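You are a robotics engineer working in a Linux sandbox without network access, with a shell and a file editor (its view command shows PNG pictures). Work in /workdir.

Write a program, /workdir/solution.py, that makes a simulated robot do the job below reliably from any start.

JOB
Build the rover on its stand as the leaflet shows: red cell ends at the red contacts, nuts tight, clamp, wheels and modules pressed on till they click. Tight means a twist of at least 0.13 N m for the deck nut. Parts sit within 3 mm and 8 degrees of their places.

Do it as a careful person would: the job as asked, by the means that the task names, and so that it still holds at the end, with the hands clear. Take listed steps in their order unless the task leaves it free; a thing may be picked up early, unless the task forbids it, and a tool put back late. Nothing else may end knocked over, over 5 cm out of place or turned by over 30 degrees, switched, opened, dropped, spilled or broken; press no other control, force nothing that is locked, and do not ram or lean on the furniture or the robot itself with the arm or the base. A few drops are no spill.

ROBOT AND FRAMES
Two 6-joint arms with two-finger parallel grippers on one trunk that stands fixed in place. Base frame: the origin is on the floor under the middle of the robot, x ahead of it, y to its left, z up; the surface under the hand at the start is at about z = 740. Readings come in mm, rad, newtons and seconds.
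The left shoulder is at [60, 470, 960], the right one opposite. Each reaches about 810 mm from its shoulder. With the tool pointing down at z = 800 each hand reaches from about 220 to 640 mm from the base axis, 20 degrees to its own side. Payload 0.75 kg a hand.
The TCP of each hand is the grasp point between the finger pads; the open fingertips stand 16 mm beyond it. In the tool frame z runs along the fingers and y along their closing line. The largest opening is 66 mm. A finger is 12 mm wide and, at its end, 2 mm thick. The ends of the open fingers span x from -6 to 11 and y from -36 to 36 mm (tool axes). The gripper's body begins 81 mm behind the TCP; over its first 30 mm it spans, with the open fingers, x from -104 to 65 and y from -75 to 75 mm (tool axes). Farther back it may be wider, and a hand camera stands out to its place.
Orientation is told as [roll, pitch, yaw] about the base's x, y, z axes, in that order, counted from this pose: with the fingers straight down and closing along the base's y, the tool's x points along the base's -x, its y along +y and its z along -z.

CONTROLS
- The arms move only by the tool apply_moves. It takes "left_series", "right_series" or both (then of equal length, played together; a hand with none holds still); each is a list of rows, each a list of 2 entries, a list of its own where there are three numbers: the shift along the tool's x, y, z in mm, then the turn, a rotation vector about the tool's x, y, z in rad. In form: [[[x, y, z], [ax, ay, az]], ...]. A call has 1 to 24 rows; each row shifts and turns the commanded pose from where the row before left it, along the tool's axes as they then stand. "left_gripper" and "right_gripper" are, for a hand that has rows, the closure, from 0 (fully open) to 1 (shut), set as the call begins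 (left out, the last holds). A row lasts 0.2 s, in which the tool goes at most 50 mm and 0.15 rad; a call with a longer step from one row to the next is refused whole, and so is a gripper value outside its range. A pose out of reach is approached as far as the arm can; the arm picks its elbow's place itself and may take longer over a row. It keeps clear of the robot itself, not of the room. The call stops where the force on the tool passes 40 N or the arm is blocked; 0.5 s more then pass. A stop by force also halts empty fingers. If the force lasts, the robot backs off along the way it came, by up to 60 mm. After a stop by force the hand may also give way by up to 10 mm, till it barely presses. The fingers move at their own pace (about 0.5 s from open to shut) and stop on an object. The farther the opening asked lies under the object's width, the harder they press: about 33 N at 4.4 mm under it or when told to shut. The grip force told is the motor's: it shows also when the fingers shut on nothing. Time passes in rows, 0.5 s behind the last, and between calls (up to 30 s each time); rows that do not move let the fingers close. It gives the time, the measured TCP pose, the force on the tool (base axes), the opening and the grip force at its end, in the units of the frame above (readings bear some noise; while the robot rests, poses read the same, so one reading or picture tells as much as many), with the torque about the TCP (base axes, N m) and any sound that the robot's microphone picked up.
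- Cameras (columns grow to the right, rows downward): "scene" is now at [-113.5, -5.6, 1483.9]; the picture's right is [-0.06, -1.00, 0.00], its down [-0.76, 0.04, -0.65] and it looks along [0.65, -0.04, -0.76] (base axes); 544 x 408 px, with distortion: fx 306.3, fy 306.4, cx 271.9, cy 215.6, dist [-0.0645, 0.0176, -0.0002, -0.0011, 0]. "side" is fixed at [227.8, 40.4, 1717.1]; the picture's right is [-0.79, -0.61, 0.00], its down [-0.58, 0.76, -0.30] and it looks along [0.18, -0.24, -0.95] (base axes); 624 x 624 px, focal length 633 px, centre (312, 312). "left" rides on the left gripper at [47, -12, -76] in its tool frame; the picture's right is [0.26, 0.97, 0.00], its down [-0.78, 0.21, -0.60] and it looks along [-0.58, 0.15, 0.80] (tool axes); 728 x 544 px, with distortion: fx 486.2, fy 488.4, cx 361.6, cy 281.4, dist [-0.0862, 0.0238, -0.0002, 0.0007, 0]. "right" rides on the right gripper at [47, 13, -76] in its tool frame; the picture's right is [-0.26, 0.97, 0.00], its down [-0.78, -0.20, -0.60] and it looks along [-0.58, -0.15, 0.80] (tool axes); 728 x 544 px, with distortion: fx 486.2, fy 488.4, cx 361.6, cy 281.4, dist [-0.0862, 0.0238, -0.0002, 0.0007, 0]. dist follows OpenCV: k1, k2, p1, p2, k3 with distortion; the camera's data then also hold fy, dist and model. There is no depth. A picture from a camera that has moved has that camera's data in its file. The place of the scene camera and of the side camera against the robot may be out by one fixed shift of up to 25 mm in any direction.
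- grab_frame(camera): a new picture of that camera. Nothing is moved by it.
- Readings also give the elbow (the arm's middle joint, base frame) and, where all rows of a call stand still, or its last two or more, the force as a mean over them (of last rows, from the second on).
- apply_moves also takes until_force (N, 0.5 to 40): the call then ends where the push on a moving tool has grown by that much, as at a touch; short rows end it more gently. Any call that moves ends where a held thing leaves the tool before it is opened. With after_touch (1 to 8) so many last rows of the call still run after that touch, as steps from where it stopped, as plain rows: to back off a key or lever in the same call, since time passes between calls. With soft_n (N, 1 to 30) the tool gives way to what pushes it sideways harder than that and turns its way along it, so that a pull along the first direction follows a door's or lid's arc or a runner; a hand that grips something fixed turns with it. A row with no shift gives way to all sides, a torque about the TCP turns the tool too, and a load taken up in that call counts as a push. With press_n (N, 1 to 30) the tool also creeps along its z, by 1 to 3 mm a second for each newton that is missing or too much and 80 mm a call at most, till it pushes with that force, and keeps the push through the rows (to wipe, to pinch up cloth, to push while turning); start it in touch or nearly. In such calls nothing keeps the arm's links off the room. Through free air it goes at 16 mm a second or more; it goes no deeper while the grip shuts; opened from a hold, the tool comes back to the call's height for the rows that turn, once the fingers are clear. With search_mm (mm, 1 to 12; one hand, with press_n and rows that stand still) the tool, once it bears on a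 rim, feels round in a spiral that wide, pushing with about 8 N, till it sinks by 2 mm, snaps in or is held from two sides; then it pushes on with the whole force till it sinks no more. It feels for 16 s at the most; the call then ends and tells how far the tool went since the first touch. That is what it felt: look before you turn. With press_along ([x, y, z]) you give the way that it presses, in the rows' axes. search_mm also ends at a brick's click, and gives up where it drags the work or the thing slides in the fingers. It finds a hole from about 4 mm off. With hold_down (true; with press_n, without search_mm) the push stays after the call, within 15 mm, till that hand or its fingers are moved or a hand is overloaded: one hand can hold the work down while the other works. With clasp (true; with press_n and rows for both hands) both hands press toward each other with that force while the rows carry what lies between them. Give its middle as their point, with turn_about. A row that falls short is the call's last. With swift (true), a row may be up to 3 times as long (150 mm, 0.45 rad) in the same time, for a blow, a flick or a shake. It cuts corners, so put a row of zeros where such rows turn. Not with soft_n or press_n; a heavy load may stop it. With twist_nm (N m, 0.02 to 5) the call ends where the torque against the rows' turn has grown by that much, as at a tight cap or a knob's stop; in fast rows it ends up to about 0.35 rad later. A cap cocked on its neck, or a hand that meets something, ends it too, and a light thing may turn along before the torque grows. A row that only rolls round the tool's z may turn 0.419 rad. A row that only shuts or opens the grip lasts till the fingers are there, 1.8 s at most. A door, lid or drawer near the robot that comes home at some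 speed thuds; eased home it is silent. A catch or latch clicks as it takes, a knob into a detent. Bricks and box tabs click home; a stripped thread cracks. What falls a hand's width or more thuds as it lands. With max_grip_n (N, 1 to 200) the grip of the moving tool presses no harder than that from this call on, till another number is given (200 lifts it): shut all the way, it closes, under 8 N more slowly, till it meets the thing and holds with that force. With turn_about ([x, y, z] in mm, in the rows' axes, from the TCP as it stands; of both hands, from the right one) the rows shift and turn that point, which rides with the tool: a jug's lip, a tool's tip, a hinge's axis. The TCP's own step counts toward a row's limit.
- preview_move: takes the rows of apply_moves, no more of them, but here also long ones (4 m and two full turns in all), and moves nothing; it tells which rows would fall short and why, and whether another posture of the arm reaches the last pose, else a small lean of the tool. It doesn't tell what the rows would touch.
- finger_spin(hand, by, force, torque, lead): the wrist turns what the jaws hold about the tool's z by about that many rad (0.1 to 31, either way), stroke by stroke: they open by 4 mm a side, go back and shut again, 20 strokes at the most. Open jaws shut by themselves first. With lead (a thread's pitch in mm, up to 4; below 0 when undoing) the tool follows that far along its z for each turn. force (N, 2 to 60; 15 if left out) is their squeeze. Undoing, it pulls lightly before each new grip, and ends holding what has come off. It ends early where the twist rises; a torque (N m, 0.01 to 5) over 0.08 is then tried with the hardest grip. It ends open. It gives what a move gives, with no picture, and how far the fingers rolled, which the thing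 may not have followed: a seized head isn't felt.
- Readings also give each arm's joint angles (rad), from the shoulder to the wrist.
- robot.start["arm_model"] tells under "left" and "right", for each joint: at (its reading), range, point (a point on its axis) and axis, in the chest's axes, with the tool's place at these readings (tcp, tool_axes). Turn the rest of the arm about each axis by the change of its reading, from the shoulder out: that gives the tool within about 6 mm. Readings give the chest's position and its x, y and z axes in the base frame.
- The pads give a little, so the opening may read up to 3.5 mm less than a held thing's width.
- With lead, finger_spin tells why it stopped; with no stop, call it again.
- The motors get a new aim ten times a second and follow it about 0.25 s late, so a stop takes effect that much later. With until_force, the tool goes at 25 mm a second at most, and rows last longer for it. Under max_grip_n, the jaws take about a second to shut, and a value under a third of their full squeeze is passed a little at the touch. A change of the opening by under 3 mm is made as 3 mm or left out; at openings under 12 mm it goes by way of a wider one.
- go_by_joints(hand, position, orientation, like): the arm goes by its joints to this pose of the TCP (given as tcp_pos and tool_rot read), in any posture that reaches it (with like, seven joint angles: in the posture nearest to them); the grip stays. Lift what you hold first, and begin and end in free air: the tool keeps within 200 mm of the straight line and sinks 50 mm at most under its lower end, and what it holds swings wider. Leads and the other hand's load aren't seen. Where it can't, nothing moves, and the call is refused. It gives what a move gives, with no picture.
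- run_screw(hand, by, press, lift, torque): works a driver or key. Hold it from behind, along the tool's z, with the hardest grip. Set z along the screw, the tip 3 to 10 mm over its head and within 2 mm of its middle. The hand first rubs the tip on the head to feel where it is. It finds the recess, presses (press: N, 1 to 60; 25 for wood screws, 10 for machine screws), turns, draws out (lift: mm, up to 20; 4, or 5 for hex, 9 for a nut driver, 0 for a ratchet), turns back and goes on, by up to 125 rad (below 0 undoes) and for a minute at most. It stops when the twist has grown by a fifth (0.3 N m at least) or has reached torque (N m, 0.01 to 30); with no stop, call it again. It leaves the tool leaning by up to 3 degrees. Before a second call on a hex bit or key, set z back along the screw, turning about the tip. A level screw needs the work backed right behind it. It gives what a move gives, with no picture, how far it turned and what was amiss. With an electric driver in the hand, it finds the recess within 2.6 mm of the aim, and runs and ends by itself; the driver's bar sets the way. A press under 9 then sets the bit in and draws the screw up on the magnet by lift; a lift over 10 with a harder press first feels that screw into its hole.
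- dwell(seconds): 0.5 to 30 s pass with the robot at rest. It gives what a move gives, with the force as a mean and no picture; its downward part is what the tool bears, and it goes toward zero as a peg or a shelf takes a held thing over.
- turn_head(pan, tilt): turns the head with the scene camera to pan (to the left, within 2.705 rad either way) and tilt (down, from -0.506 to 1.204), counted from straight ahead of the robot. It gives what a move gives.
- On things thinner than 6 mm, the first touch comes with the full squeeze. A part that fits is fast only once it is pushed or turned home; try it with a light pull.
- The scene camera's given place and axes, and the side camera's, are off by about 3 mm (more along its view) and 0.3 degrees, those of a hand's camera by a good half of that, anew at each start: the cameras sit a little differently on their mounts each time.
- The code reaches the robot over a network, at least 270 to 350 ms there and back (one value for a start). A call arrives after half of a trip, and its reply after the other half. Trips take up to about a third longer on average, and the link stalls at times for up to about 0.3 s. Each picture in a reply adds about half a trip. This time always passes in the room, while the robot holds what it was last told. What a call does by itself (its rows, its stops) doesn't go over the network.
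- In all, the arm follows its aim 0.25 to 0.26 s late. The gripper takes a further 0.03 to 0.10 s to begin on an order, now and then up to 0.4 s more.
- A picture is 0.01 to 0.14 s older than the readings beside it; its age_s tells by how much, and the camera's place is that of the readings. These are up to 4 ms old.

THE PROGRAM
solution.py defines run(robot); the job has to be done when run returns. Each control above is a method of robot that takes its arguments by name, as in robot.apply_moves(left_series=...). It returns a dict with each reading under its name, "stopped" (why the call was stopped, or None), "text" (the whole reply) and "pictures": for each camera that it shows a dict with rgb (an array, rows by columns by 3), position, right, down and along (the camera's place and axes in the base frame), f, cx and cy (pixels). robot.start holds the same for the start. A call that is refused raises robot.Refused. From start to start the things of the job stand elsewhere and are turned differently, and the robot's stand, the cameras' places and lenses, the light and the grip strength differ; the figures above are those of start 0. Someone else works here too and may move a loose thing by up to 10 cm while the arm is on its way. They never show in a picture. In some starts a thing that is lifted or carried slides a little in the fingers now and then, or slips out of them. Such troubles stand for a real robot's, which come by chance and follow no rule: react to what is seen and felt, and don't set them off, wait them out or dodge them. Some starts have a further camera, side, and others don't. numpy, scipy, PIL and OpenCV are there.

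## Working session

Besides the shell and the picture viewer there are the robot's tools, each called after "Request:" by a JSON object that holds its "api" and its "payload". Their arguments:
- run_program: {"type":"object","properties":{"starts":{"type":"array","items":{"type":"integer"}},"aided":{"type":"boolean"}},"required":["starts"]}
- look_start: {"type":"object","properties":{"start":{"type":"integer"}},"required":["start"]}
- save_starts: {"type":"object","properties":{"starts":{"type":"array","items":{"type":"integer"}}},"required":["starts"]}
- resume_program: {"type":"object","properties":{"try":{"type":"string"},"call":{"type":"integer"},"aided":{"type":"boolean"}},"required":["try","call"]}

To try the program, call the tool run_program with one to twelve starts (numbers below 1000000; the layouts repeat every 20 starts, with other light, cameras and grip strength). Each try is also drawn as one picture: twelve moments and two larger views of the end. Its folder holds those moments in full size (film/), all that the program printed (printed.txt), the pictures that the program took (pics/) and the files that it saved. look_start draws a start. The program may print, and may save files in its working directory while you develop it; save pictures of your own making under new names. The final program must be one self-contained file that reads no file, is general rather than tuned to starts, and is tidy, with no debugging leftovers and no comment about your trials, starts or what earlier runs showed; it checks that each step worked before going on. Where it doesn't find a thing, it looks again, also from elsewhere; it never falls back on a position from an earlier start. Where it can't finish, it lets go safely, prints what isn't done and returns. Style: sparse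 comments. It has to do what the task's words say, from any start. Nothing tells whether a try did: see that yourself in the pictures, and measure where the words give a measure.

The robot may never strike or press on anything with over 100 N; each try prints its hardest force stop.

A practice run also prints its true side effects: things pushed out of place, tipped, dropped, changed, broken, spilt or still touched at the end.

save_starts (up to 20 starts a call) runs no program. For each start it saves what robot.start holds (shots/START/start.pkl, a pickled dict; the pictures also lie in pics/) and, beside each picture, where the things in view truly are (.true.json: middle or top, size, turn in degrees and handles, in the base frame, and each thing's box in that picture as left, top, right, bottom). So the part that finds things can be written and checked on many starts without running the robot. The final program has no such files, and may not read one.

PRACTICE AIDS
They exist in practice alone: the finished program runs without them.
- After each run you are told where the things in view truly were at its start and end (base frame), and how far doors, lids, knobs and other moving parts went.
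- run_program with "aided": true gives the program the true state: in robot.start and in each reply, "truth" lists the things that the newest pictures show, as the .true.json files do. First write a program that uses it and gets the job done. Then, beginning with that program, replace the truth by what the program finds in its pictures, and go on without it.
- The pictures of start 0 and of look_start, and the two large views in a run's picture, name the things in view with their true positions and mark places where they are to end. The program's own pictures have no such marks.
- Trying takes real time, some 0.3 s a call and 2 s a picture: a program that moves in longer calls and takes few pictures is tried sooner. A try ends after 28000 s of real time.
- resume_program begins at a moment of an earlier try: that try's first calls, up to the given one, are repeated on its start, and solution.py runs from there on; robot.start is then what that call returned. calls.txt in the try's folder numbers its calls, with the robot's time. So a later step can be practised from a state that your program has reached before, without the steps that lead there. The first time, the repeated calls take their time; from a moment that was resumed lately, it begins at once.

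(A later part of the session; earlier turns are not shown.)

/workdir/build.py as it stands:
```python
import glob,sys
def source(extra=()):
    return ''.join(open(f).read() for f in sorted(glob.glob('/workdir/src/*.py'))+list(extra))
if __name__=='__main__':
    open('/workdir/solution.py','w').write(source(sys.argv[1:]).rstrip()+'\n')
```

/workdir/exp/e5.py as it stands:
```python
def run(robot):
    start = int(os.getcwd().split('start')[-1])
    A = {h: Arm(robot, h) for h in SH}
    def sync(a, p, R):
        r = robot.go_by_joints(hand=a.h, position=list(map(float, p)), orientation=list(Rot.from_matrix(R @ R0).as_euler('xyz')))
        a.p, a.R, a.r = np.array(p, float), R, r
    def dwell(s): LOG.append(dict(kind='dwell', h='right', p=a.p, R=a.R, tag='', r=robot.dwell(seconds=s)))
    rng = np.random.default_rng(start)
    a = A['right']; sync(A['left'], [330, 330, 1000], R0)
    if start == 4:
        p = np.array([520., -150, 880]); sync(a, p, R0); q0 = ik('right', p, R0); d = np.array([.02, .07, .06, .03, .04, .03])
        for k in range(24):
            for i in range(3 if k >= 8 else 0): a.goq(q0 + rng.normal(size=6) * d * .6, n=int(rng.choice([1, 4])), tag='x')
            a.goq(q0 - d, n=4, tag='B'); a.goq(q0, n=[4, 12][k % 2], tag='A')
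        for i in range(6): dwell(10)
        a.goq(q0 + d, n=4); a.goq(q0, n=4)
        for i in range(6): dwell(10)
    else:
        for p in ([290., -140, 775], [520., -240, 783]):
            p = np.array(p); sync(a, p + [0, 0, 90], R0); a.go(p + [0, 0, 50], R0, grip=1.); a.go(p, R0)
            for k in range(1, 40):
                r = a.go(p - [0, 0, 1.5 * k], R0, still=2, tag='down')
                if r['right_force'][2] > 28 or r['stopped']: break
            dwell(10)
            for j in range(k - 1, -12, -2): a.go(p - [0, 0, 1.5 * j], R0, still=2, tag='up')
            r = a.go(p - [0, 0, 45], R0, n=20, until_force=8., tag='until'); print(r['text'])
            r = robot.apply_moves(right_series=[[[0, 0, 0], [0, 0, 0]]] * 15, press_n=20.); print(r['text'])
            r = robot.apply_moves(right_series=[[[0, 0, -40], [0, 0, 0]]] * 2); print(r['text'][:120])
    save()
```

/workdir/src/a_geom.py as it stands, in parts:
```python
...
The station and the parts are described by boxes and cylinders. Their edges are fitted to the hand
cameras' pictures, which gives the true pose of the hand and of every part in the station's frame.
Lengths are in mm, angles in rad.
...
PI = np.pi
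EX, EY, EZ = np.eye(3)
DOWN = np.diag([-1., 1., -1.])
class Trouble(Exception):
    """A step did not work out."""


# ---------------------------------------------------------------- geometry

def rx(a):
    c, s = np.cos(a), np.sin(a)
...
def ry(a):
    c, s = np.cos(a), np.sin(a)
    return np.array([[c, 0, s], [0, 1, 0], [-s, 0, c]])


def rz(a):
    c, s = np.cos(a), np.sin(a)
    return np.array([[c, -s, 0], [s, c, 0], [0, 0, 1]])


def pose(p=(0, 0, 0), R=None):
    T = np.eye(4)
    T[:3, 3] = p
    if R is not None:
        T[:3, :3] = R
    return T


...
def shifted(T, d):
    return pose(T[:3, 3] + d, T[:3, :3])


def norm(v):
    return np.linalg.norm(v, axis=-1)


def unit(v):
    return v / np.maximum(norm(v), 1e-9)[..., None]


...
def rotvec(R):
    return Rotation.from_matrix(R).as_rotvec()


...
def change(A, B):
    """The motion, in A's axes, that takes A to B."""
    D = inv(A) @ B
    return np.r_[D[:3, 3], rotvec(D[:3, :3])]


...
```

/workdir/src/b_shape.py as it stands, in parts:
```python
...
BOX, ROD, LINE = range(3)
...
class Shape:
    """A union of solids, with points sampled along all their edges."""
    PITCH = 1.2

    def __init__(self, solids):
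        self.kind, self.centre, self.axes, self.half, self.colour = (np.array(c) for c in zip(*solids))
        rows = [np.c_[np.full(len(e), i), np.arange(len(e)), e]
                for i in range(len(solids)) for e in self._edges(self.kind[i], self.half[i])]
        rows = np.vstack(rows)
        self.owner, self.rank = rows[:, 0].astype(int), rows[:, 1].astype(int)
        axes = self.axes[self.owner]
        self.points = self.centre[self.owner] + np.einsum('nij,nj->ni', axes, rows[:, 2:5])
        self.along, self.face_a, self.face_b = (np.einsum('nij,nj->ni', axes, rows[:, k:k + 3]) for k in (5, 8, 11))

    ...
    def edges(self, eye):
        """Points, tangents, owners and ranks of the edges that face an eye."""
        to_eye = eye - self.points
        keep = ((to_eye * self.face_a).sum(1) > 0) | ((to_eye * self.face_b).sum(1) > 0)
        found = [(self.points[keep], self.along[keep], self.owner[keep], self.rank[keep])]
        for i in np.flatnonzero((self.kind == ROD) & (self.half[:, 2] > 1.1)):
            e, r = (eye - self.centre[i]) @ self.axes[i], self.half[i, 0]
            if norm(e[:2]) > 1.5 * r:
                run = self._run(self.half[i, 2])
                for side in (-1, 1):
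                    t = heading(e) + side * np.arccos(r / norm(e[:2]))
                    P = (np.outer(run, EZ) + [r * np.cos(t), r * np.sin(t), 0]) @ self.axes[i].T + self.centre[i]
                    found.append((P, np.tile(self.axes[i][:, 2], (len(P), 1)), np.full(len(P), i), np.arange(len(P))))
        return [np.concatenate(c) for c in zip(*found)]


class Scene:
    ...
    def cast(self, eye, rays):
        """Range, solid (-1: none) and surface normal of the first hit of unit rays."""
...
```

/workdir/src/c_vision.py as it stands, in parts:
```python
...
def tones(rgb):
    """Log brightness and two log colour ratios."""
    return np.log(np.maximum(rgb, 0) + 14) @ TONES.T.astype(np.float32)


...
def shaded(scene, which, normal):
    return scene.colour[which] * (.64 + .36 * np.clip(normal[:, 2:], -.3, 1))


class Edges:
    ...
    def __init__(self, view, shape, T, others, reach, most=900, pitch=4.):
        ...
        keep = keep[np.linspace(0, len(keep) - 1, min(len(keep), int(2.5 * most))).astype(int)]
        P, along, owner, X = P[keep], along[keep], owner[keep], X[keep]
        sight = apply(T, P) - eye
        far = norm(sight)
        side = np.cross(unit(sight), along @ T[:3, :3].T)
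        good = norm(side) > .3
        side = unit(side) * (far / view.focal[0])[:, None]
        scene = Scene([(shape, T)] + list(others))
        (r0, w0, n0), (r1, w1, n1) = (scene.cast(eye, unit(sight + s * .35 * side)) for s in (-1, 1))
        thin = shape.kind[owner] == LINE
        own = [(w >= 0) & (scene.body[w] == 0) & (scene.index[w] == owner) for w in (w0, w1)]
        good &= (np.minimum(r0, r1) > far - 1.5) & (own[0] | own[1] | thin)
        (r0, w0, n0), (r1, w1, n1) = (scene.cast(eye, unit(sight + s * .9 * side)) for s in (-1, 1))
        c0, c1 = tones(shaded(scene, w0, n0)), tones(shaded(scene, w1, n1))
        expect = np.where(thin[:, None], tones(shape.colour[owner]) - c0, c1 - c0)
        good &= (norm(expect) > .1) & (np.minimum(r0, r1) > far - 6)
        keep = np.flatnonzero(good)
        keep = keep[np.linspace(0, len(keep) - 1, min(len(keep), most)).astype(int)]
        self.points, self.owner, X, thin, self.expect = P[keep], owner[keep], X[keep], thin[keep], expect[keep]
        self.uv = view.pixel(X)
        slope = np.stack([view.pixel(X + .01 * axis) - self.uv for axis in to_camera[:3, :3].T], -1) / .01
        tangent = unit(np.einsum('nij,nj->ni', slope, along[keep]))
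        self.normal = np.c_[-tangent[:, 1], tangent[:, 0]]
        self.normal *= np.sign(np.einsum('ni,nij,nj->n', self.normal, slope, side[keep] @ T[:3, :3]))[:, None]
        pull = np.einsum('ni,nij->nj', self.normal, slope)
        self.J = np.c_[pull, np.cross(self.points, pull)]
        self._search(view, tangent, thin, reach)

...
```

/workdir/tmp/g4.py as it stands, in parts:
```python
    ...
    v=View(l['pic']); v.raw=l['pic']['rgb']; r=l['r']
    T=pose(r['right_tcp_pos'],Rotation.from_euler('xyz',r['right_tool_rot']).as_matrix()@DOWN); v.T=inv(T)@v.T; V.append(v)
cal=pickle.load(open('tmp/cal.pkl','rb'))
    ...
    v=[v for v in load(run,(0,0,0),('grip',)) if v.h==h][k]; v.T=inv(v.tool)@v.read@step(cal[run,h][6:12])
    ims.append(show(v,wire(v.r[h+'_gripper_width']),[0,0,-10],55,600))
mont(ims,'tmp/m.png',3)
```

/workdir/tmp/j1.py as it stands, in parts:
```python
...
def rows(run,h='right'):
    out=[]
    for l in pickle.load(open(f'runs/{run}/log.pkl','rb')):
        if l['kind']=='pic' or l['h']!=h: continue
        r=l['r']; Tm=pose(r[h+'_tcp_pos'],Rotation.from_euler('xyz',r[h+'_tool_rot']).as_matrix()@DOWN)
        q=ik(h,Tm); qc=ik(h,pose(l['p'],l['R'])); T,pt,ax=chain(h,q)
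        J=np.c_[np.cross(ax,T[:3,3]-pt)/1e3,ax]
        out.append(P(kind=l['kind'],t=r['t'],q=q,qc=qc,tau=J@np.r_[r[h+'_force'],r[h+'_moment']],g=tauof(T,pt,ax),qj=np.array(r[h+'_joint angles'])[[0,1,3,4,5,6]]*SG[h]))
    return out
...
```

View /workdir/tmp/m.png

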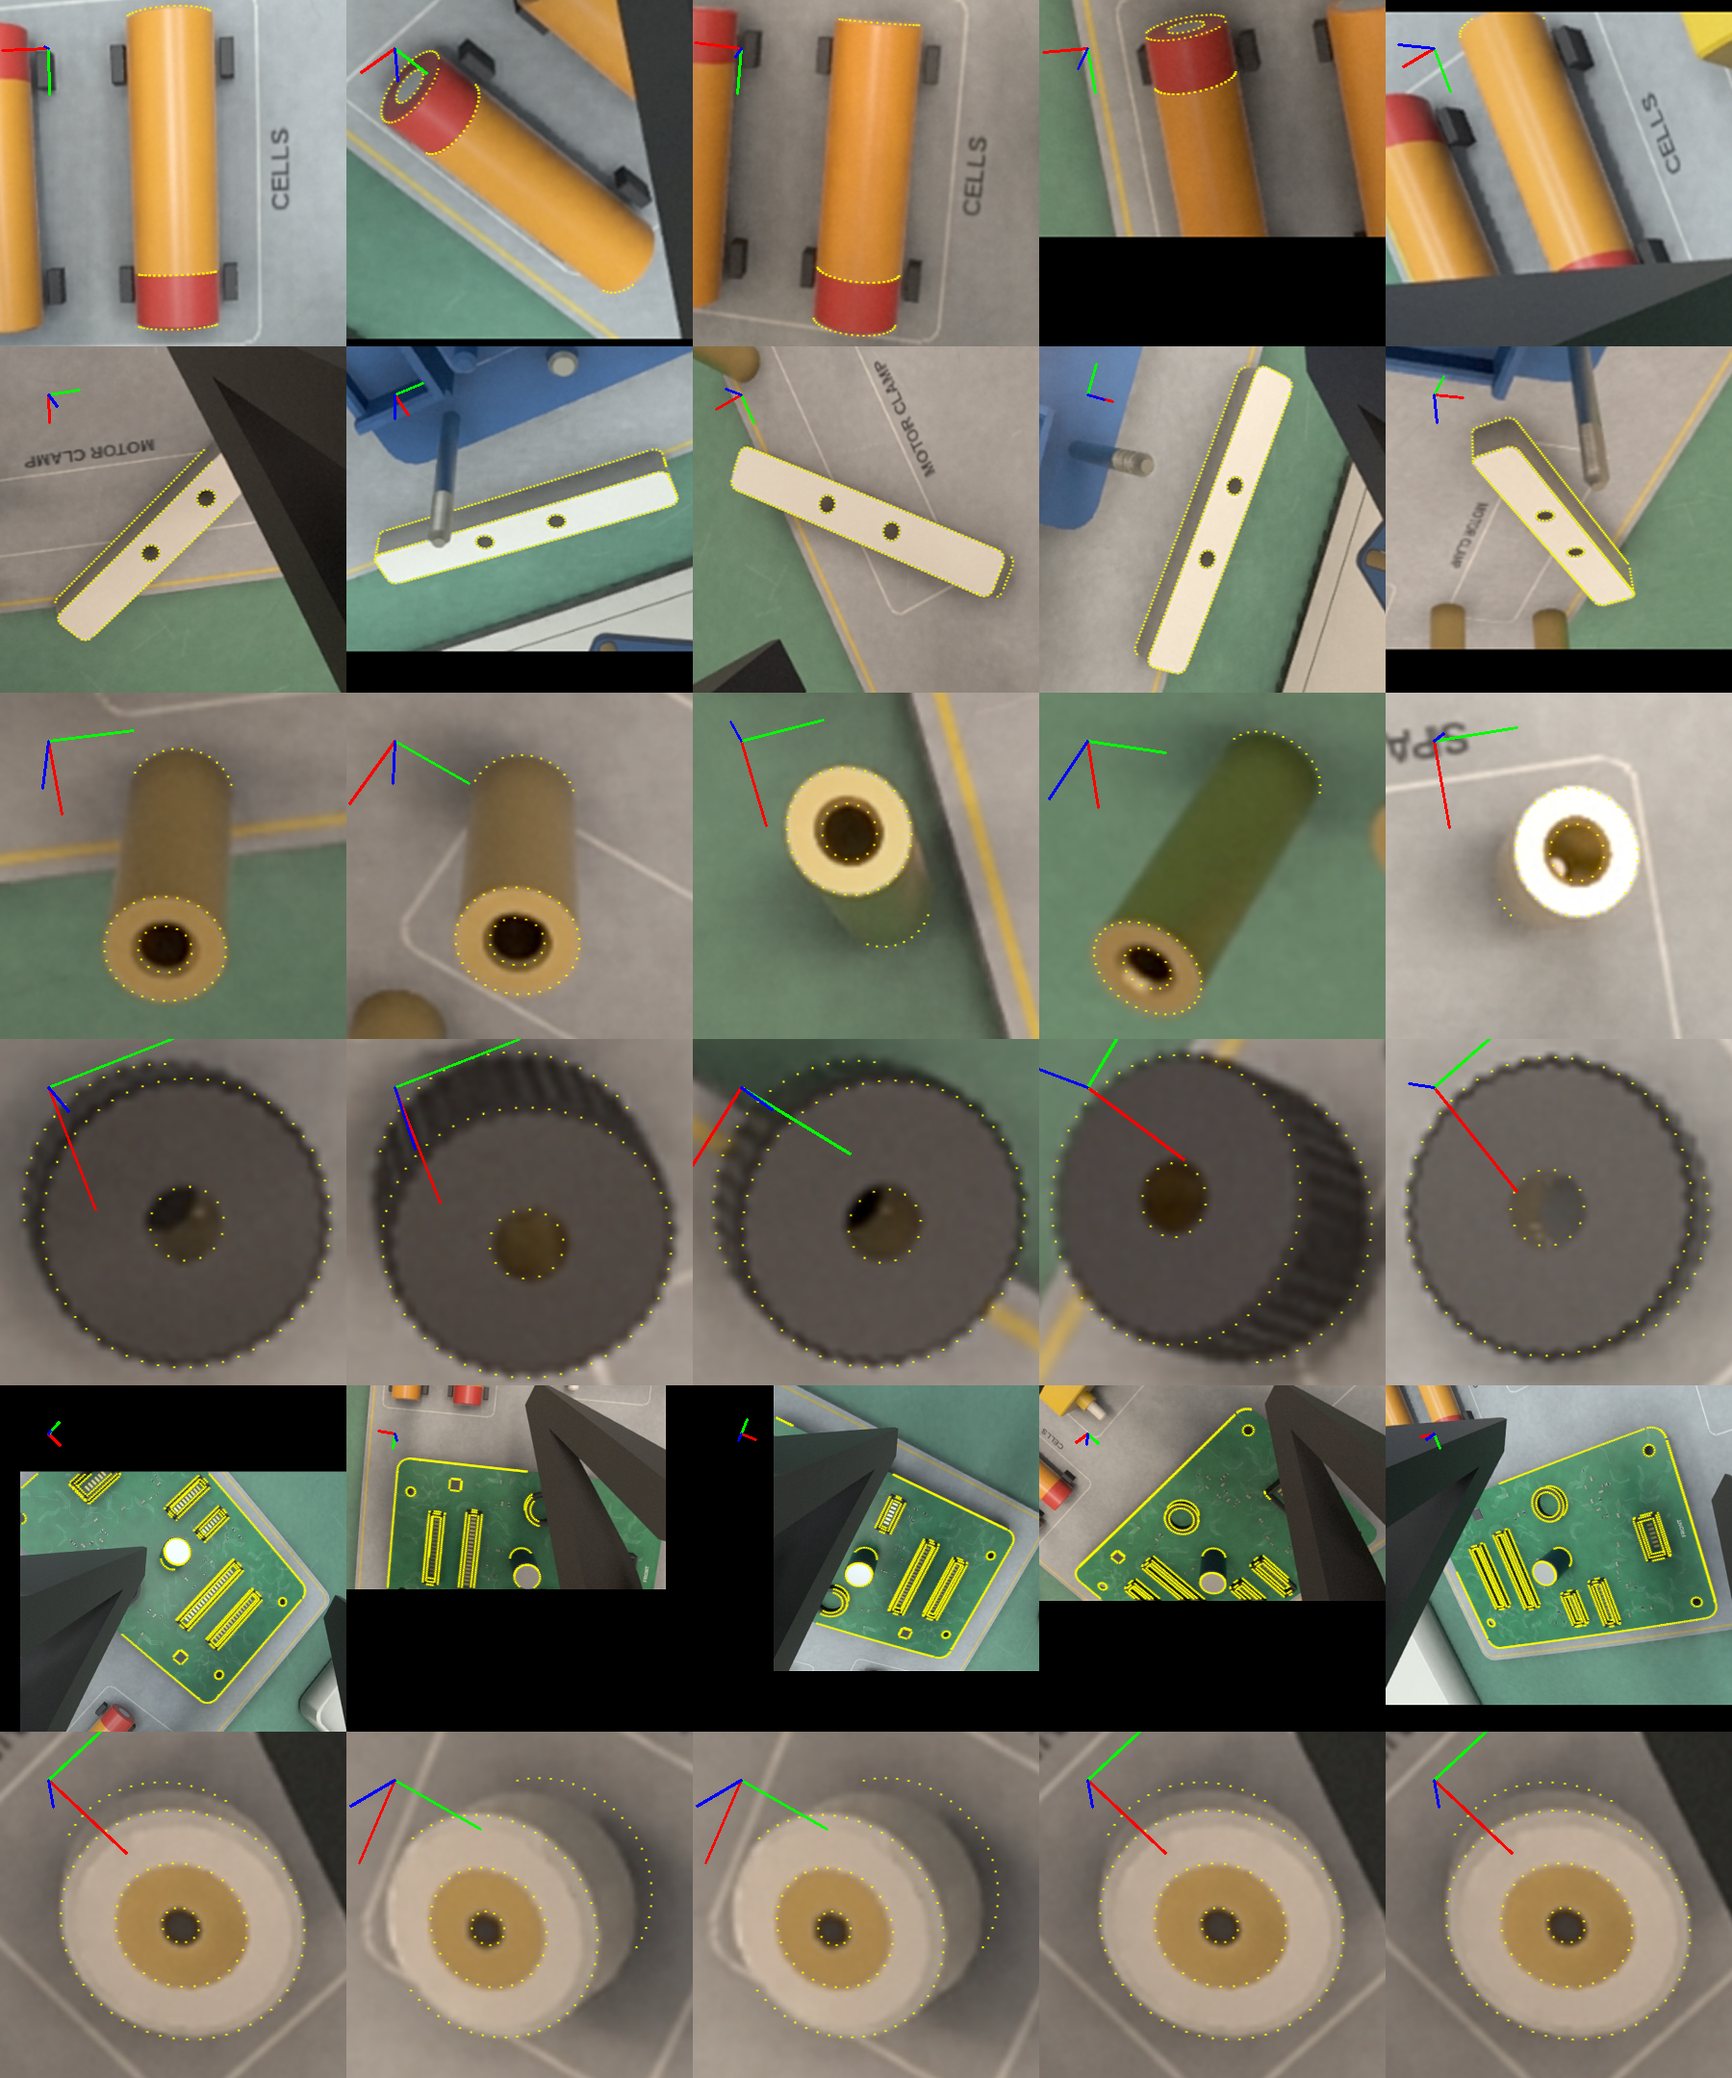

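```bash
cd /workdir && python3 - <<'E'
s=open('src/c_vision.py').read()
old=s[s.index("        (r0, w0, n0), (r1, w1, n1) = (scene.cast(eye, unit(sight + s * .35"):s.index("        keep = np.flatnonzero(good)")]
new='''        thin = shape.kind[owner] == LINE
        on_own, colours = thin, []
        for s in (-.35, .35, -.9, .9):
            hit, which, normal = scene.cast(eye, unit(sight + s * side))
            own = (which >= 0) & (scene.body[which] == 0) & (scene.index[which] == owner)
            good &= own | (hit > far - (1.5 if abs(s) < .5 else 6))
            on_own = on_own | own & (abs(s) < .5)
            colours.append(tones(shaded(scene, which, normal)))
        expect = np.where(thin[:, None], tones(shape.colour[owner]), colours[3]) - colours[2]
        good &= on_own & (norm(expect) > .1)
'''
s=s.replace(old,new); open('src/c_vision.py','w').write(s)
s=open('src/b_shape.py').read()
s=s.replace('''    """A union of solids, with points sampled along all their edges."""''','''    """A union of solids, with points sampled along their edges. Blunt solids have no edges to go by."""''')
s=s.replace('''    def __init__(self, solids):
        self.kind, self.centre, self.axes, self.half, self.colour = (np.array(c) for c in zip(*solids))
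''','''    def __init__(self, solids, blunt=()):
        self.kind, self.centre, self.axes, self.half, self.colour = (np.array(c) for c in zip(*solids, *blunt))
        self.sharp = np.arange(len(self.kind)) < len(solids)
''')
s=s.replace("for i in np.flatnonzero((self.kind == ROD) & (self.half[:, 2] > 1.1)):","for i in np.flatnonzero(self.sharp & (self.kind == ROD) & (self.half[:, 2] > 1.1)):")
open('src/b_shape.py','w').write(s)
E
cat > src/d_arm.py <<'E'
# ---------------------------------------------------------------- arms

UPPER_ARM, CRANK = np.hypot(60, 300), np.arctan2(60, 300)
FOREARM, HAND, STRETCH, WIDEST = 300., 199.7, 592., 66.
LOW = np.array([-2.4, -1.5, .2, -2.6, .22, -2.95])
HIGH = np.array([2.4, 1.19, 2.6, 2.6, 2.15, 2.95])
STIFFNESS = np.array([300., 300., 300., 130., 130., 130.])
LEVER = np.array([550., 550., 350., 200., 200., 60.])
STILL = [[0., 0., 0.], [0., 0., 0.]]


class Arm:
    """One arm in terms of its own readings.

    Friction lets each joint rest anywhere in a band around its command. The middle and the width of that band
    are learnt while the arm moves, and commands are led ahead by them.
    """

    def __init__(self, rig, side):
        self.rig, self.side, self.name = rig, side, 'left' if side > 0 else 'right'
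        self.shoulder = np.array([60., 470. * side, 960.])
        self.signs = np.array([-side, 1, 1, -side, 1, -side])
        self.band = np.tile([0., 1.], (6, 1))
        self.doubt = np.tile(np.diag([.004, .2]) ** 2, (6, 1, 1))
        self.command = self.q = self.width = self.torque = self.force = None

    def links(self, q):
        """Tool pose, and a point and the axis of each joint."""
        waist = rz(q[0])
        fore = waist @ ry(q[1] + q[2])
        rolled = fore @ rz(q[3])
        R = rolled @ ry(q[4]) @ rz(q[5])
        elbow = self.shoulder + waist @ ry(q[1] + CRANK)[:, 2] * UPPER_ARM
        wrist = elbow + fore[:, 2] * FOREARM
        return (pose(wrist + R[:, 2] * HAND, R), np.array([self.shoulder] * 2 + [elbow] + [wrist] * 3),
                np.array([EZ, waist[:, 1], waist[:, 1], fore[:, 2], rolled[:, 1], R[:, 2]]))

    def tool(self, q):
        return self.links(q)[0]

    def jacobian(self, q, point=None):
        T, points, axes = self.links(q)
        return np.c_[np.cross(axes, (T[:3, 3] if point is None else point) - points), axes].T

    def weight_torque(self, q):
        T, points, axes = self.links(q)
        middles = np.array([points[1:3].mean(0), points[2:4].mean(0), T[:3, 3] - 110 * T[:3, 2]])
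        carried = np.array([[0, 0, 0], [1, 1, 1], [0, 1, 1], [0, 0, 1], [0, 0, 1], [0, 0, 0]]) * [7.8, 5.9, 8.8]
        return np.einsum('jm,jmi,ji->j', carried, np.cross(middles - points[:, None], -EZ), axes) / 1000

    def joints(self, T):
        """Joint angles for tool poses, and how far the wrist then is from the shoulder."""
        w = T[..., :3, 3] - T[..., :3, 2] * HAND - self.shoulder
        far = norm(w)
        bend = np.arccos(np.clip((far ** 2 - UPPER_ARM ** 2 - FOREARM ** 2) / (2 * UPPER_ARM * FOREARM), -1, 1))
        q1 = np.arctan2(w[..., 1], w[..., 0])
        q2 = np.arctan2(norm(w[..., :2]), w[..., 2]) - CRANK - np.arctan2(
            FOREARM * np.sin(bend), UPPER_ARM + FOREARM * np.cos(bend))
        pitch = q2 + bend + CRANK
        out, across = np.stack([np.cos(q1), np.sin(q1), 0 * q1], -1), np.stack([-np.sin(q1), np.cos(q1), 0 * q1], -1)
        c, s = np.cos(pitch)[..., None], np.sin(pitch)[..., None]
        M = np.stack([out * c - EZ * s, across, out * s + EZ * c], -2) @ T[..., :3, :3]
        return np.stack([q1, q2, bend + CRANK, np.arctan2(M[..., 1, 2], M[..., 0, 2]),
                         np.arccos(np.clip(M[..., 2, 2], -1, 1)), np.arctan2(M[..., 2, 1], -M[..., 2, 0])], -1), far

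    def read(self, reply):
        def get(key):
            return np.array(reply[self.name + '_' + key], float)
        q = get('joint angles')[[0, 1, 3, 4, 5, 6]] * self.signs
        T, J = self.tool(q), self.jacobian(q)
        told = Rotation.from_euler('xyz', get('tool_rot')).as_matrix() @ DOWN
        miss = np.r_[get('tcp_pos') - T[:3, 3], rotvec(told @ T[:3, :3].T)]
        trust = J.T / np.repeat([.1, .0007], 3) ** 2
        self.q = q + np.linalg.solve(trust @ J + np.eye(6) / .0006 ** 2, trust @ miss)
        self.force, self.width = get('force'), float(get('gripper_width'))
        self.torque = J.T @ np.r_[self.force / 1000, get('moment')]

    def play(self, q):
        """Usual sag of the joints, and the usual half width of their bands."""
        load = self.weight_torque(q)
        return load * [0, .0026, .0023, .005, .005, 0], np.abs(load) * .0021 + [.0025, .001, .0005, .003, .004, .004]

    def order_for(self, q, way=0):
        """The command that brings the joints to q when they move in the given ways (0: keeps them there)."""
        sag, half = self.play(q)
        return q - sag - self.band[:, 0] + way * half * self.band[:, 1]

    def learn(self, order, way, before):
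        sag, half = self.play(self.q)
        travel = np.abs(self.q - before) @ LEVER
        stuck = (self.q - before) * way < .0004
        miss = self.order_for(self.q, way) - order - way * stuck * .001
        self.doubt[:, 0, 0] += (np.array([1, 2, 4, 2, 2.5, 2.5]) * .001 * min(.15 + travel / 60, 1.2)) ** 2
        self.doubt[:, 1, 1] += (.02 + min(travel / 3000, .1)) ** 2
        for j in np.flatnonzero(way):
            h = np.array([1, -way[j] * half[j]])
            gain = self.doubt[j] @ h / (h @ self.doubt[j] @ h + .0007 ** 2)
            self.band[j] += gain * miss[j]
            self.doubt[j] -= np.outer(gain, h @ self.doubt[j])
        self.band[:, 1] = np.clip(self.band[:, 1], .4, 1.8)

    def resume(self):
        """Sets the command anew; in free air only."""
        order = self.order_for(self.q)
        T = self.tool(order)
        self.rig.call('go_by_joints', hand=self.name, position=T[:3, 3].tolist(),
                      orientation=Rotation.from_matrix(T[:3, :3] @ DOWN).as_euler('xyz').tolist(),
                      like=np.insert(order * self.signs, 2, 0).tolist())
        self.command = order

    def rows(self, orders, pace=40.):
        """Rows of apply_moves that lead through the given commands, each with the command at its end."""
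        rows, q = [], self.command
        for goal in orders:
            goal = np.clip(goal, LOW - .06, HIGH + .025)
            count = 1
            while True:
                path = np.linspace(q, goal, count + 1)
                poses = [self.tool(p) for p in path]
                steps = np.array([change(a, b) for a, b in zip(poses, poses[1:])])
                over = max(norm(steps[:, :3]).max() / pace, norm(steps[:, 3:]).max() / .145)
                if over <= 1:
                    break
                count = max(count + 1, int(count * over))
            rows += [([d[:3].tolist(), d[3:].tolist()], p) for d, p in zip(steps, path[1:])]
            q = goal
        return rows

    def send(self, orders, pace=40., **options):
        rows = self.rows(orders, pace)
        for first in range(0, len(rows), 24):
            series, ends = zip(*rows[first:first + 24])
            reply = self.rig.call('apply_moves', **{self.name + '_series': list(series)}, **options)
            self.command = ends[-1]
            if reply['stopped']:
                self.command = self.order_for(self.q)
                raise Stopped(reply['stopped'])

    def slide(self, path, pace=40., free=True):
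        """Moves the joints along a path, making up for their friction."""
        before, orders = self.q, []
        for a, b in zip([self.q, *path], path):
            way = np.sign(b - a) * (np.abs(b - a) * LEVER > .14)
            if np.abs(b - a) @ LEVER > 8 and (not orders or len(path) < 4):
                orders.append(self.order_for(a, way))
            orders.append(self.order_for(b, way))
        self.send(orders + [orders[-1]] * 2 + [self.order_for(path[-1])], pace)
        if free:
            self.learn(orders[-1], way, before if len(path) < 2 else path[-2])

    def settle(self, q, point=None, within=.35, tries=6):
        """Corrects the joints till the point that rides with the tool is where q would have it."""
        for _ in range(tries):
            miss = self.jacobian(q, point) @ (q - self.q)
            if norm(miss[:3]) < within and norm(miss[3:]) < within / 70:
                break
            self.slide([q])

    def open_to(self, width, wait=3, **options):
        self.send([self.command] * wait, **{self.name + '_gripper': float(np.clip(1 - width / WIDEST, 0, 1))}, **options)


class Rig:
    """The robot, with the latest readings of both arms."""

    def __init__(self, robot):
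        self.robot, self.sounds = robot, []
        self.arms = Arm(self, 1), Arm(self, -1)
        for arm in self.arms:
            arm.read(robot.start)

    def call(self, control, **arguments):
        try:
            reply = getattr(self.robot, control)(**arguments)
        except self.robot.Refused as why:
            raise Trouble(f'{control} was refused: {why}')
        for arm in self.arms:
            arm.read(reply)
        self.sounds += [row for row in reply['text'].lower().splitlines() if 'sound' in row or 'heard' in row]
        return reply

    def picture(self, camera):
        return self.robot.grab_frame(camera=camera)['pictures'][camera]


E
python3 - <<'E'
s=open('/workdir/src/a_geom.py').read()
s=s.replace('''    """A step did not work out."""
''','''    """A step did not work out."""


class Stopped(Trouble):
    """The robot ended a move by itself."""
''')
open('/workdir/src/a_geom.py','w').write(s)
E
cat > exp/s1.py <<'E'
import os, pickle
def run(robot):
    start = int(os.getcwd().split('start')[-1]); np.set_printoptions(precision=2,suppress=True,linewidth=200)
    rig = Rig(robot); L, A = rig.arms; rng = np.random.default_rng(start); out = open('out.txt', 'w')
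    for a in rig.arms: a.resume()
    L.slide([L.joints(pose([250, 400, 1000], DOWN))[0]])
    def err(q): e = A.jacobian(q) @ (A.q - q); return np.r_[e[:3], norm(e[3:]) * 1e3]
    if start == 4:
      for k in range(14):
        while True:
            T = pose([rng.uniform(330, 600), rng.uniform(-400, -50), 880], rz(rng.uniform(-1, 1.5)) @ ry(-rng.uniform(0, .6)) @ rz(rng.choice([0, PI / 2, PI])) @ DOWN)
            q, far = A.joints(T)
            if 500 < far < 590 and (q > LOW).all() and (q < HIGH).all(): break
        A.slide([A.joints(shifted(T, [0, 0, 25]))[0], q]); print('far', far, file=out); print('  ', err(q), file=out)
        for i in range(4): A.slide([q]); print('  s', err(q), (A.q - q) * 1e3, file=out)
        for i in range(1, 5):
            q = A.joints(shifted(T, [0, 0, -3 * i]))[0]; A.slide([q]); print('  d', err(q), (A.q - q) * 1e3, file=out)
        print('  band', A.band[:, 0] * 1e3, A.band[:, 1], file=out)
    else:
      for p in ([285., -200, 760],):
        T = pose(p, ry(-.3) @ DOWN); A.slide([A.joints(shifted(T, [0, 0, 100]))[0], A.joints(shifted(T, [0, 0, 15]))[0]]); A.open_to(0, 4)
        for i in range(12):
            A.slide([A.joints(shifted(T, [0, 0, 12 - 2 * i]))[0]], free=i < 3); print(A.tool(A.q)[:3, 3], A.force, A.torque, file=out)
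            if A.force[2] > 5: break
        J = A.jacobian(A.q)
        for f in (10, 20, 25):
            c = A.order_for(A.q) + J[:3].T @ (-EZ * f / 1000) / STIFFNESS; A.send([c] * 3); print(f, A.tool(A.q)[:3, 3], A.force, A.torque, file=out)
        for j in range(6):
            for s in (1, -1, 1, -1):
                q0, t0, c0 = A.q, A.torque, A.command
                A.send([c + s * np.eye(6)[j] * [.005, .008, .008, .01, .01, .01]] * 3); print(j, (A.command - c0)[j] * 1e3, (A.q - q0) * 1e3, A.torque - t0, file=out)
            A.send([c] * 2)
        A.slide([A.joints(shifted(T, [0, 0, 50]))[0]])
        for w in (66, 50, 30, 20, 17, 10, 5, 0): A.open_to(w, 3); print(w, A.width, file=out)
    out.close()
E
python3 build.py exp/s1.py
```

```text
(no output)
```

Request:
{"api": "run_program", "payload": {"starts": [4,8], "aided": true}}

```text
start 4: the program ran to its end; ended at 257 s after 132 calls; force stops 0; side effects: none; picture: runs/008_start4/film.png
truly, at the start (base frame, mm): gear motor middle [446.0, 9.0, 759.0], turned 167.0 degrees; rover cell middle [526.0, 10.0, 757.0], turned 7.0 degrees; gear motor middle [446.0, -289.0, 759.0], turned 13.0 degrees; rover cell middle [566.0, 10.0, 757.0], turned -173.0 degrees; deck spacer middle [575.0, -411.0, 765.0], turned -119.0 degrees; deck spacer middle [510.0, -545.0, 757.0], turned -134.0 degrees; deck spacer middle [499.0, -327.0, 765.0], turned -128.0 degrees; deck spacer middle [427.0, -473.0, 765.0], turned -62.0 degrees; rover deck middle [483.0, 135.0, 772.0], turned -90.0 degrees; rover wheel middle [372.0, 2.0, 774.0], turned 71.0 degrees; rover wheel middle [372.0, -282.0, 774.0], turned 111.0 degrees; motor clamp middle [560.0, -305.0, 753.0], turned -90.0 degrees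; deck nut middle [412.0, -350.0, 754.0], turned -90.0 degrees; deck nut middle [429.0, -556.0, 746.0], turned 88.0 degrees; deck nut middle [364.0, -350.0, 754.0], turned -90.0 degrees; deck nut middle [335.0, -475.0, 754.0], turned 80.0 degrees
truly, at the end (base frame, mm): gear motor middle [446.0, 9.0, 759.0], turned 167.0 degrees; rover cell middle [526.0, 10.0, 757.0], turned 7.0 degrees; gear motor middle [446.0, -289.0, 759.0], turned 13.0 degrees; rover cell middle [566.0, 10.0, 757.0], turned -173.0 degrees; deck spacer middle [575.0, -411.0, 765.0], turned -119.0 degrees; deck spacer middle [510.0, -545.0, 757.0], turned -134.0 degrees; deck spacer middle [499.0, -327.0, 765.0], turned -128.0 degrees; deck spacer middle [427.0, -473.0, 765.0], turned -62.0 degrees; rover deck middle [483.0, 135.0, 772.0], turned -90.0 degrees; rover wheel middle [372.0, 2.0, 774.0], turned 71.0 degrees; rover wheel middle [372.0, -282.0, 774.0], turned 111.0 degrees; motor clamp middle [560.0, -305.0, 753.0], turned -90.0 degrees; deck nut middle [412.0, -350.0, 754.0], turned -90.0 degrees; deck nut middle [429.0, -556.0, 746.0], turned 88.0 degrees; deck nut middle [364.0, -350.0, 754.0], turned -90.0 degrees; deck nut middle [335.0, -475.0, 754.0], turned 80.0 degrees

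start 8: the program ran to its end; ended at 96 s after 57 calls; force stops 0; side effects: none; picture: runs/008_start8/film.png
truly, at the start (base frame, mm): gear motor middle [446.0, 9.0, 759.0], turned 167.0 degrees; rover cell middle [526.0, 10.0, 757.0], turned 8.0 degrees; gear motor middle [446.0, -289.0, 759.0], turned 13.0 degrees; rover cell middle [566.0, 10.0, 757.0], turned -172.0 degrees; deck spacer middle [558.0, -407.0, 765.0], turned 36.0 degrees; deck spacer middle [473.0, -498.0, 757.0], turned -23.0 degrees; deck spacer middle [470.0, -355.0, 765.0], turned -90.0 degrees; deck spacer middle [435.0, -471.0, 765.0], turned -18.0 degrees; rover deck middle [483.0, 135.0, 772.0], turned -90.0 degrees; rover wheel middle [372.0, 2.0, 774.0], turned 72.0 degrees; rover wheel middle [372.0, -282.0, 774.0], turned 109.0 degrees; motor clamp middle [562.0, -290.0, 753.0], turned 76.0 degrees; deck nut middle [423.0, -354.0, 754.0], turned 100.0 degrees; deck nut middle [412.0, -400.0, 754.0], turned -90.0 degrees; deck nut middle [364.0, -350.0, 754.0], turned -90.0 degrees; deck nut middle [336.0, -451.0, 754.0], turned 148.0 degrees
truly, at the end (base frame, mm): gear motor middle [446.0, 9.0, 759.0], turned 167.0 degrees; rover cell middle [526.0, 10.0, 757.0], turned 8.0 degrees; gear motor middle [446.0, -289.0, 759.0], turned 13.0 degrees; rover cell middle [566.0, 10.0, 757.0], turned -172.0 degrees; deck spacer middle [558.0, -407.0, 765.0], turned 36.0 degrees; deck spacer middle [473.0, -498.0, 757.0], turned -23.0 degrees; deck spacer middle [470.0, -355.0, 765.0], turned -90.0 degrees; deck spacer middle [435.0, -471.0, 765.0], turned -18.0 degrees; rover deck middle [483.0, 135.0, 772.0], turned -90.0 degrees; rover wheel middle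 [372.0, 2.0, 774.0], turned 72.0 degrees; rover wheel middle [372.0, -282.0, 774.0], turned 109.0 degrees; motor clamp middle [562.0, -290.0, 753.0], turned 76.0 degrees; deck nut middle [423.0, -354.0, 754.0], turned 100.0 degrees; deck nut middle [412.0, -400.0, 754.0], turned -90.0 degrees; deck nut middle [364.0, -350.0, 754.0], turned -90.0 degrees; deck nut middle [336.0, -451.0, 754.0], turned 148.0 degrees
```

```bash
cd /workdir && cat runs/008_start8/out.txt; tail -77 runs/008_start4/out.txt
```

```text
[ 283.2  -200.52  771.68] [ 0.9  0.9 -1.1] [-0.04  0.18 -0.31 -0.06 -0.13 -0.01]
[ 285.39 -201.21  770.52] [-0.5 -1.3 -0.7] [-0.14  0.39  0.63  0.08  0.12  0.02]
[ 285.9  -200.77  768.19] [ 1.4  0.  -1.3] [-0.36  0.3  -0.1  -0.1  -0.01 -0.02]
[ 284.79 -199.86  767.25] [0.2 0.2 0.4] [ 0.   -0.15 -0.15 -0.07  0.02 -0.03]
[ 284.72 -199.67  764.9 ] [-0.5  0.8 -0.5] [ 0.35  0.1  -0.1   0.02 -0.16 -0.03]
[ 284.97 -199.56  762.89] [ 0.3 -0.1 -0.2] [-0.1   0.09  0.04 -0.04  0.07 -0.01]
[ 285.04 -199.3   760.71] [ 0.  -0.9  0.1] [-0.18  0.13  0.35 -0.02  0.19 -0.03]
[ 285.12 -199.71  758.72] [-0.1  1.3 -0.5] [ 0.33 -0.14 -0.49  0.04 -0.38  0.03]
[ 285.97 -199.31  758.4 ] [-1.  -1.2  3.3] [-0.07 -0.69  0.27  0.05  0.39  0.03]
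[ 286.05 -199.21  758.41] [-2.9 -3.8 11.6] [-0.1  -2.85  0.36 -0.01  0.95 -0.03]
10 [ 285.91 -199.36  758.51] [1.4 1.9 3.5] [ 0.11 -1.76 -1.75 -0.24 -0.43 -0.04]
20 [ 285.99 -199.45  758.43] [3.  2.2 8.5] [-0.35 -3.69 -3.09 -0.43 -0.39  0.03]
25 [ 286.16 -199.52  758.4 ] [ 1.2  0.6 15.4] [-0.21 -5.68 -3.3  -0.41 -0.17  0.05]
0 4.999999999999893 [-0.06 -0.03 -0.14  1.27  0.13 -0.53] [-0.02 -0.08 -0.12 -0.05 -0.04 -0.04]
0 -9.999999999999787 [-0.34 -0.09 -0.12  1.45 -0.1  -3.43] [ 0.32  0.56 -0.32  0.05 -0.33  0.04]
0 9.999999999999787 [-0.44 -0.01  0.07  0.06 -0.33 -0.19] [-0.47 -0.74  0.19 -0.03  0.32  0.01]
0 -9.999999999999787 [0. 0. 0. 0. 0. 0.] [ 0.34 -0.11 -0.07  0.05 -0.02  0.  ]
1 8.000000000000007 [  3.2    0.13   1.66 -15.34  -0.03  17.8 ] [ 0.2  -2.57 -0.67 -0.06  0.4  -0.  ]
1 -16.000000000000014 [-1.18 -0.13 -0.25  5.8  -0.43 -6.8 ] [-0.56  3.31  0.04 -0.13 -0.57 -0.02]
1 16.000000000000014 [ 0.61  0.1   0.66 -5.09 -0.97  5.18] [ 0.04 -3.37 -0.34 -0.02  0.63 -0.  ]
1 -16.000000000000014 [-1.04 -0.65  0.87  2.59 -1.5  -3.13] [ 0.08  3.56  0.45  0.05 -0.65  0.  ]
2 8.000000000000007 [-0.09 -1.43  3.69 -8.   -5.72  8.08] [ 0.03 -1.57 -1.72 -0.15 -0.48  0.04]
2 -16.000000000000014 [ 2.87  3.42 -7.1   5.26 12.55 -4.95] [ 0.08  1.53  4.76  0.54  1.7  -0.07]
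2 16.000000000000014 [-0.62 -1.58  3.14 -5.05 -5.25  5.15] [-0.08 -0.57 -3.33 -0.37 -1.19  0.07]
2 -16.000000000000014 [ -1.99   0.42  -2.04  12.05   1.69 -10.19] [-0.17  1.76  1.96  0.07  0.35 -0.14]
3 10.000000000000009 [ 0.19  0.04  0.05 -0.53  0.05  1.45] [ 0.06 -0.08  1.26  0.12  0.43 -0.05]
3 -20.000000000000018 [  3.25   0.08   1.45 -15.24  -0.12   9.51] [ 0.79 -0.5   0.11  0.28  0.01  0.1 ]
3 20.000000000000018 [ -4.91   0.2   -2.72  22.81   0.38 -16.44] [-0.7  -0.44 -0.5  -0.37 -0.04 -0.14]
3 -20.000000000000018 [  3.66   0.14   1.71 -16.96   0.04  10.36] [0.34 0.26 0.65 0.27 0.29 0.11]
4 10.000000000000009 [-0.67 -0.39 -0.84  6.74  1.51 -7.05] [-0.21  0.87 -1.15 -0.08 -0.69  0.1 ]
4 -20.000000000000018 [-0.09  0.32 -0.32 -0.06 -0.13 -0.01] [-0.33 -0.58  2.08  0.2   1.34  0.  ]
4 20.000000000000018 [-0.93 -0.25  0.26  2.71 -0.82 -1.77] [ 0.36  0.69 -1.75 -0.16 -1.1  -0.02]
4 -20.000000000000018 [-0.46 -0.09  0.31  0.77 -1.18 -1.04] [-0.35 -0.39  0.8   0.1   0.64  0.05]
5 10.000000000000009 [-0.77  0.02 -0.34  3.28  0.36  9.24] [ 0.52 -0.46  0.48  0.07  0.07 -0.07]
5 -20.000000000000018 [  2.89  -0.01   1.66 -14.46  -0.57  -2.31] [-0.29 -0.25 -0.75 -0.07 -0.11  0.09]
5 20.000000000000018 [ 0.62  0.03  0.3  -3.04 -0.09 13.98] [ 0.73 -0.34 -0.18  0.09 -0.24 -0.02]
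5 -20.000000000000018 [-0.18 -0.03  0.19 -0.03 -0.58 -2.98] [-0.72  0.19  0.   -0.08  0.2   0.04]
66 65.8
50 49.7
30 29.7
20 19.8
17 16.7
10 9.7
5 5.3
0 0.0
far 528.2504289976755
   [-0.04 -0.64  1.31  9.2 ]
  s [-1.1  -0.7  -1.52  9.9 ] [ 1.5   3.21 -0.8  -4.68  6.32  1.44]
  s [ 0.38  0.63 -0.98  2.07] [ 1.42  2.89 -1.77 -1.97 -1.88  1.3 ]
  s [ 0.55  0.29 -0.85  3.02] [-0.49  1.25  0.83  1.37 -4.82 -1.14]
  s [0.2  0.1  2.37 4.39] [ 0.14 -4.93  0.75 -0.44 -0.18  0.58]
  d [-0.78 -0.47  0.99  0.99] [ 0.   -5.03  5.59 -0.2  -1.4   0.53]
  d [-0.26 -0.17  0.34  1.52] [ 0.1  -0.51 -0.34 -0.41  2.25  0.68]
  d [-0.32 -0.28 -1.65  7.57] [-0.55  5.55 -4.47  1.01  6.16  1.1 ]
  d [ 0.26  0.02 -1.11  2.22] [-0.6   0.78  2.57  1.16 -5.3  -0.9 ]
  band [ 1.42  0.38  6.73 -0.42 -2.95  3.65] [1.47 0.98 0.61 0.72 1.06 0.61]
far 521.5342781941946
   [-0.78  1.69  2.1   4.74]
  s [ 0.18 -0.99  0.3   1.39] [-2.07 -1.84  2.15  0.85 -0.43 -1.16]
  s [-0.88  1.47 -2.1   7.82] [ 3.59  5.54 -2.48 -0.6   0.98 -2.81]
  s [ 0.18  0.59 -0.77  2.41] [ 1.02  2.42 -1.53 -0.88 -1.06 -0.85]
  s [-0.69  0.29  1.71  2.13] [ 0.64 -2.84 -1.11  1.94  4.65  0.64]
  d [ 1.71 -0.4  -0.36  3.09] [-1.77  3.15 -4.12 -2.42 -1.03 -0.12]
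  d [-0.91  0.99 -0.24  1.93] [ 2.84 -0.45  1.71 -0.63 -1.26  5.01]
  d [-0.61  1.31  0.7   3.02] [ 2.07 -1.45 -0.01  1.86 -0.66  0.47]
  d [-0.6  -0.05 -1.5   5.63] [ 1.84  3.45 -0.64 -3.2   2.32  3.37]
  band [ 4.39  1.53  0.77 -1.36  0.29  2.19] [1.32 0.92 0.61 0.51 0.84 0.64]
far 505.7820800111745
   [ 0.85 -1.87  0.98  4.83]
  s [-0.37 -0.44 -1.09  3.66] [-0.48  1.62  0.88  0.58  0.76  0.89]
  s [1.29 0.98 0.88 5.99] [-0.77  1.01 -4.71  2.31 -1.45  0.55]
  s [0.21 0.18 1.05 4.02] [-0.67 -2.28  0.36  1.95 -1.04  0.62]
  s [-0.11 -0.64 -0.95  4.82] [ 0.12  2.13 -0.45 -2.82  2.19 -0.06]
  d [-0.6  -0.26  0.25  1.68] [ 0.52 -1.74  2.09 -0.65  0.78 -0.34]
  d [-0.02 -0.06 -0.28  4.07] [ 0.05  1.52 -1.73 -0.33  2.28  3.68]
  d [ 1.01  0.54 -1.46  3.21] [-0.23  6.14 -5.6  -0.22  0.26  2.98]
  d [ 0.24  0.02 -1.32  4.43] [-0.05  1.79  1.65 -0.61 -4.41 -3.98]
  band [ 2.86  2.23 -1.36 -2.05 -2.6   2.4 ] [1.37 0.86 0.58 0.55 0.8  0.65]
far 525.7124407865222
   [-0.65 -0.24 -0.54  2.58]
  s [ 0.36 -0.01  0.48  2.3 ] [-0.18  0.3  -2.   -0.97  1.82  1.64]
  s [ 0.37  0.15 -0.23  2.9 ] [-0.56 -0.12  1.02 -0.07 -3.2   1.7 ]
  s [-0.3  -1.16  0.16  5.93] [-0.33 -0.16 -0.24 -0.37  6.07  0.85]
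  s [-0.29 -0.94  0.29  4.99] [-0.18 -0.31 -0.43 -0.28  5.48  0.86]
  d [ 0.11  0.61 -0.52  1.74] [ 0.11  3.36 -4.48  1.28  2.05  0.29]
  d [0.07 0.4  0.86 2.18] [-0.27 -0.76 -1.94  1.81  0.96 -2.52]
  d [-0.91  0.01 -0.62  1.51] [ 1.41 -1.92  5.69 -0.44 -4.51  3.2 ]
  d [0.28 0.81 2.19 7.99] [-0.07 -5.21  1.72  0.77 -4.43  0.71]
  band [ 2.07  0.44  0.28 -0.21 -2.43  1.68] [1.39 0.9  0.62 0.59 0.68 0.66]
far 526.7806715612647
   [-0.39  0.87 -0.64  4.85]
  s [-0.81 -0.97 -0.95  1.27] [ 0.51 -2.59  8.58 -1.4  -3.94  3.67]
  s [ 0.11 -1.86 -0.3   4.36] [-2.5  -2.39  5.48  0.38 -0.64  2.09]
  s [ 0.83 -1.06 -0.5   4.58] [-2.6  -0.3   2.26 -0.27 -2.39  3.37]
  s [-0.31  0.71 -0.59  4.16] [ 0.6   0.96 -0.57  2.   -1.71  3.65]
  d [ 0.61  0.16 -0.21  1.32] [-0.59  2.76 -4.07 -0.43  1.85 -1.81]
  d [-1.5   0.64 -0.09  2.89] [ 3.37 -0.74  2.05 -0.34  1.06  0.9 ]
  d [-0.35 -0.3  -0.9   3.79] [-0.16  0.42  2.13  0.96 -1.23 -2.45]
  d [ 0.13  0.53 -0.29  2.93] [-0.26  0.42 -0.64  1.65 -2.36 -0.84]
  band [ 1.66  2.42  3.95  3.95 -2.41  4.85] [1.42 0.83 0.89 0.6  0.79 0.87]
far 529.8411995232518
   [-1.19 -2.34 -0.22  7.58]
  s [ 1.44 -0.11  0.69  6.11] [  0.27   6.18 -13.53  -4.13  10.69  -1.82]
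  s [ 0.87 -0.45  0.57  4.15] [-1.54 -0.54 -0.65  0.23 -2.04  1.1 ]
  s [-1.03  1.11  1.87  4.71] [ 2.91 -0.63 -5.91 -0.06 11.39  3.38]
  s [ 0.9  -0.23 -1.76  4.58] [-1.58  7.11 -7.26  1.86  3.58 -0.03]
  d [-0.48 -0.2  -3.01  5.1 ] [-0.91  2.3   5.96  2.45 -7.14  3.33]
  d [-0.23 -0.7   0.25  3.32] [-0.   -1.07  1.14 -2.89  1.53  2.75]
  d [ 0.07 -0.4  -0.53  3.93] [-0.04  2.55 -2.99 -1.81  3.86  1.75]
  d [ 0.17  0.03 -0.87  1.49] [-0.17  2.62 -1.9   0.3   0.72 -0.05]
  band [ 1.31  2.33  2.44 -3.24 -2.37  2.84] [1.25 0.79 0.91 0.82 0.45 0.87]
far 535.1902994827045
   [0.67 0.23 1.23 5.76]
  s [0.33 0.01 0.63 2.67] [-0.61 -1.05 -0.12  1.58 -0.97 -0.98]
  s [-0.8  -1.07 -2.03  4.56] [-0.92  0.89  5.2  -2.49 -3.03 -3.15]
  s [-1.35  2.09 -0.02  3.36] [ 4.56 -3.7   6.69 -0.86 -2.72  1.3 ]
  s [-1.51  0.76  0.31  3.06] [ 2.11 -3.64  5.4  -1.03  0.78  1.27]
  d [ 1.15 -0.65  1.89  7.01] [-3.05 -1.97 -2.6   4.41 -0.46 -5.56]
  d [-2.46 -0.95 -1.32  4.59] [-0.83 -5.05 13.57 -1.11 -4.23  0.08]
  d [0.52 0.26 1.94 1.59] [ 0.76 -1.01 -4.95 -1.22  4.71  1.16]
  d [ 2.04 -0.32 -1.75  3.68] [-1.68  8.11 -8.53  1.9  -1.22 -4.91]
  band [ 0.12 -3.04  9.59 -0.35 -9.16  2.56] [1.22 0.82 0.84 0.84 0.55 0.81]
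```

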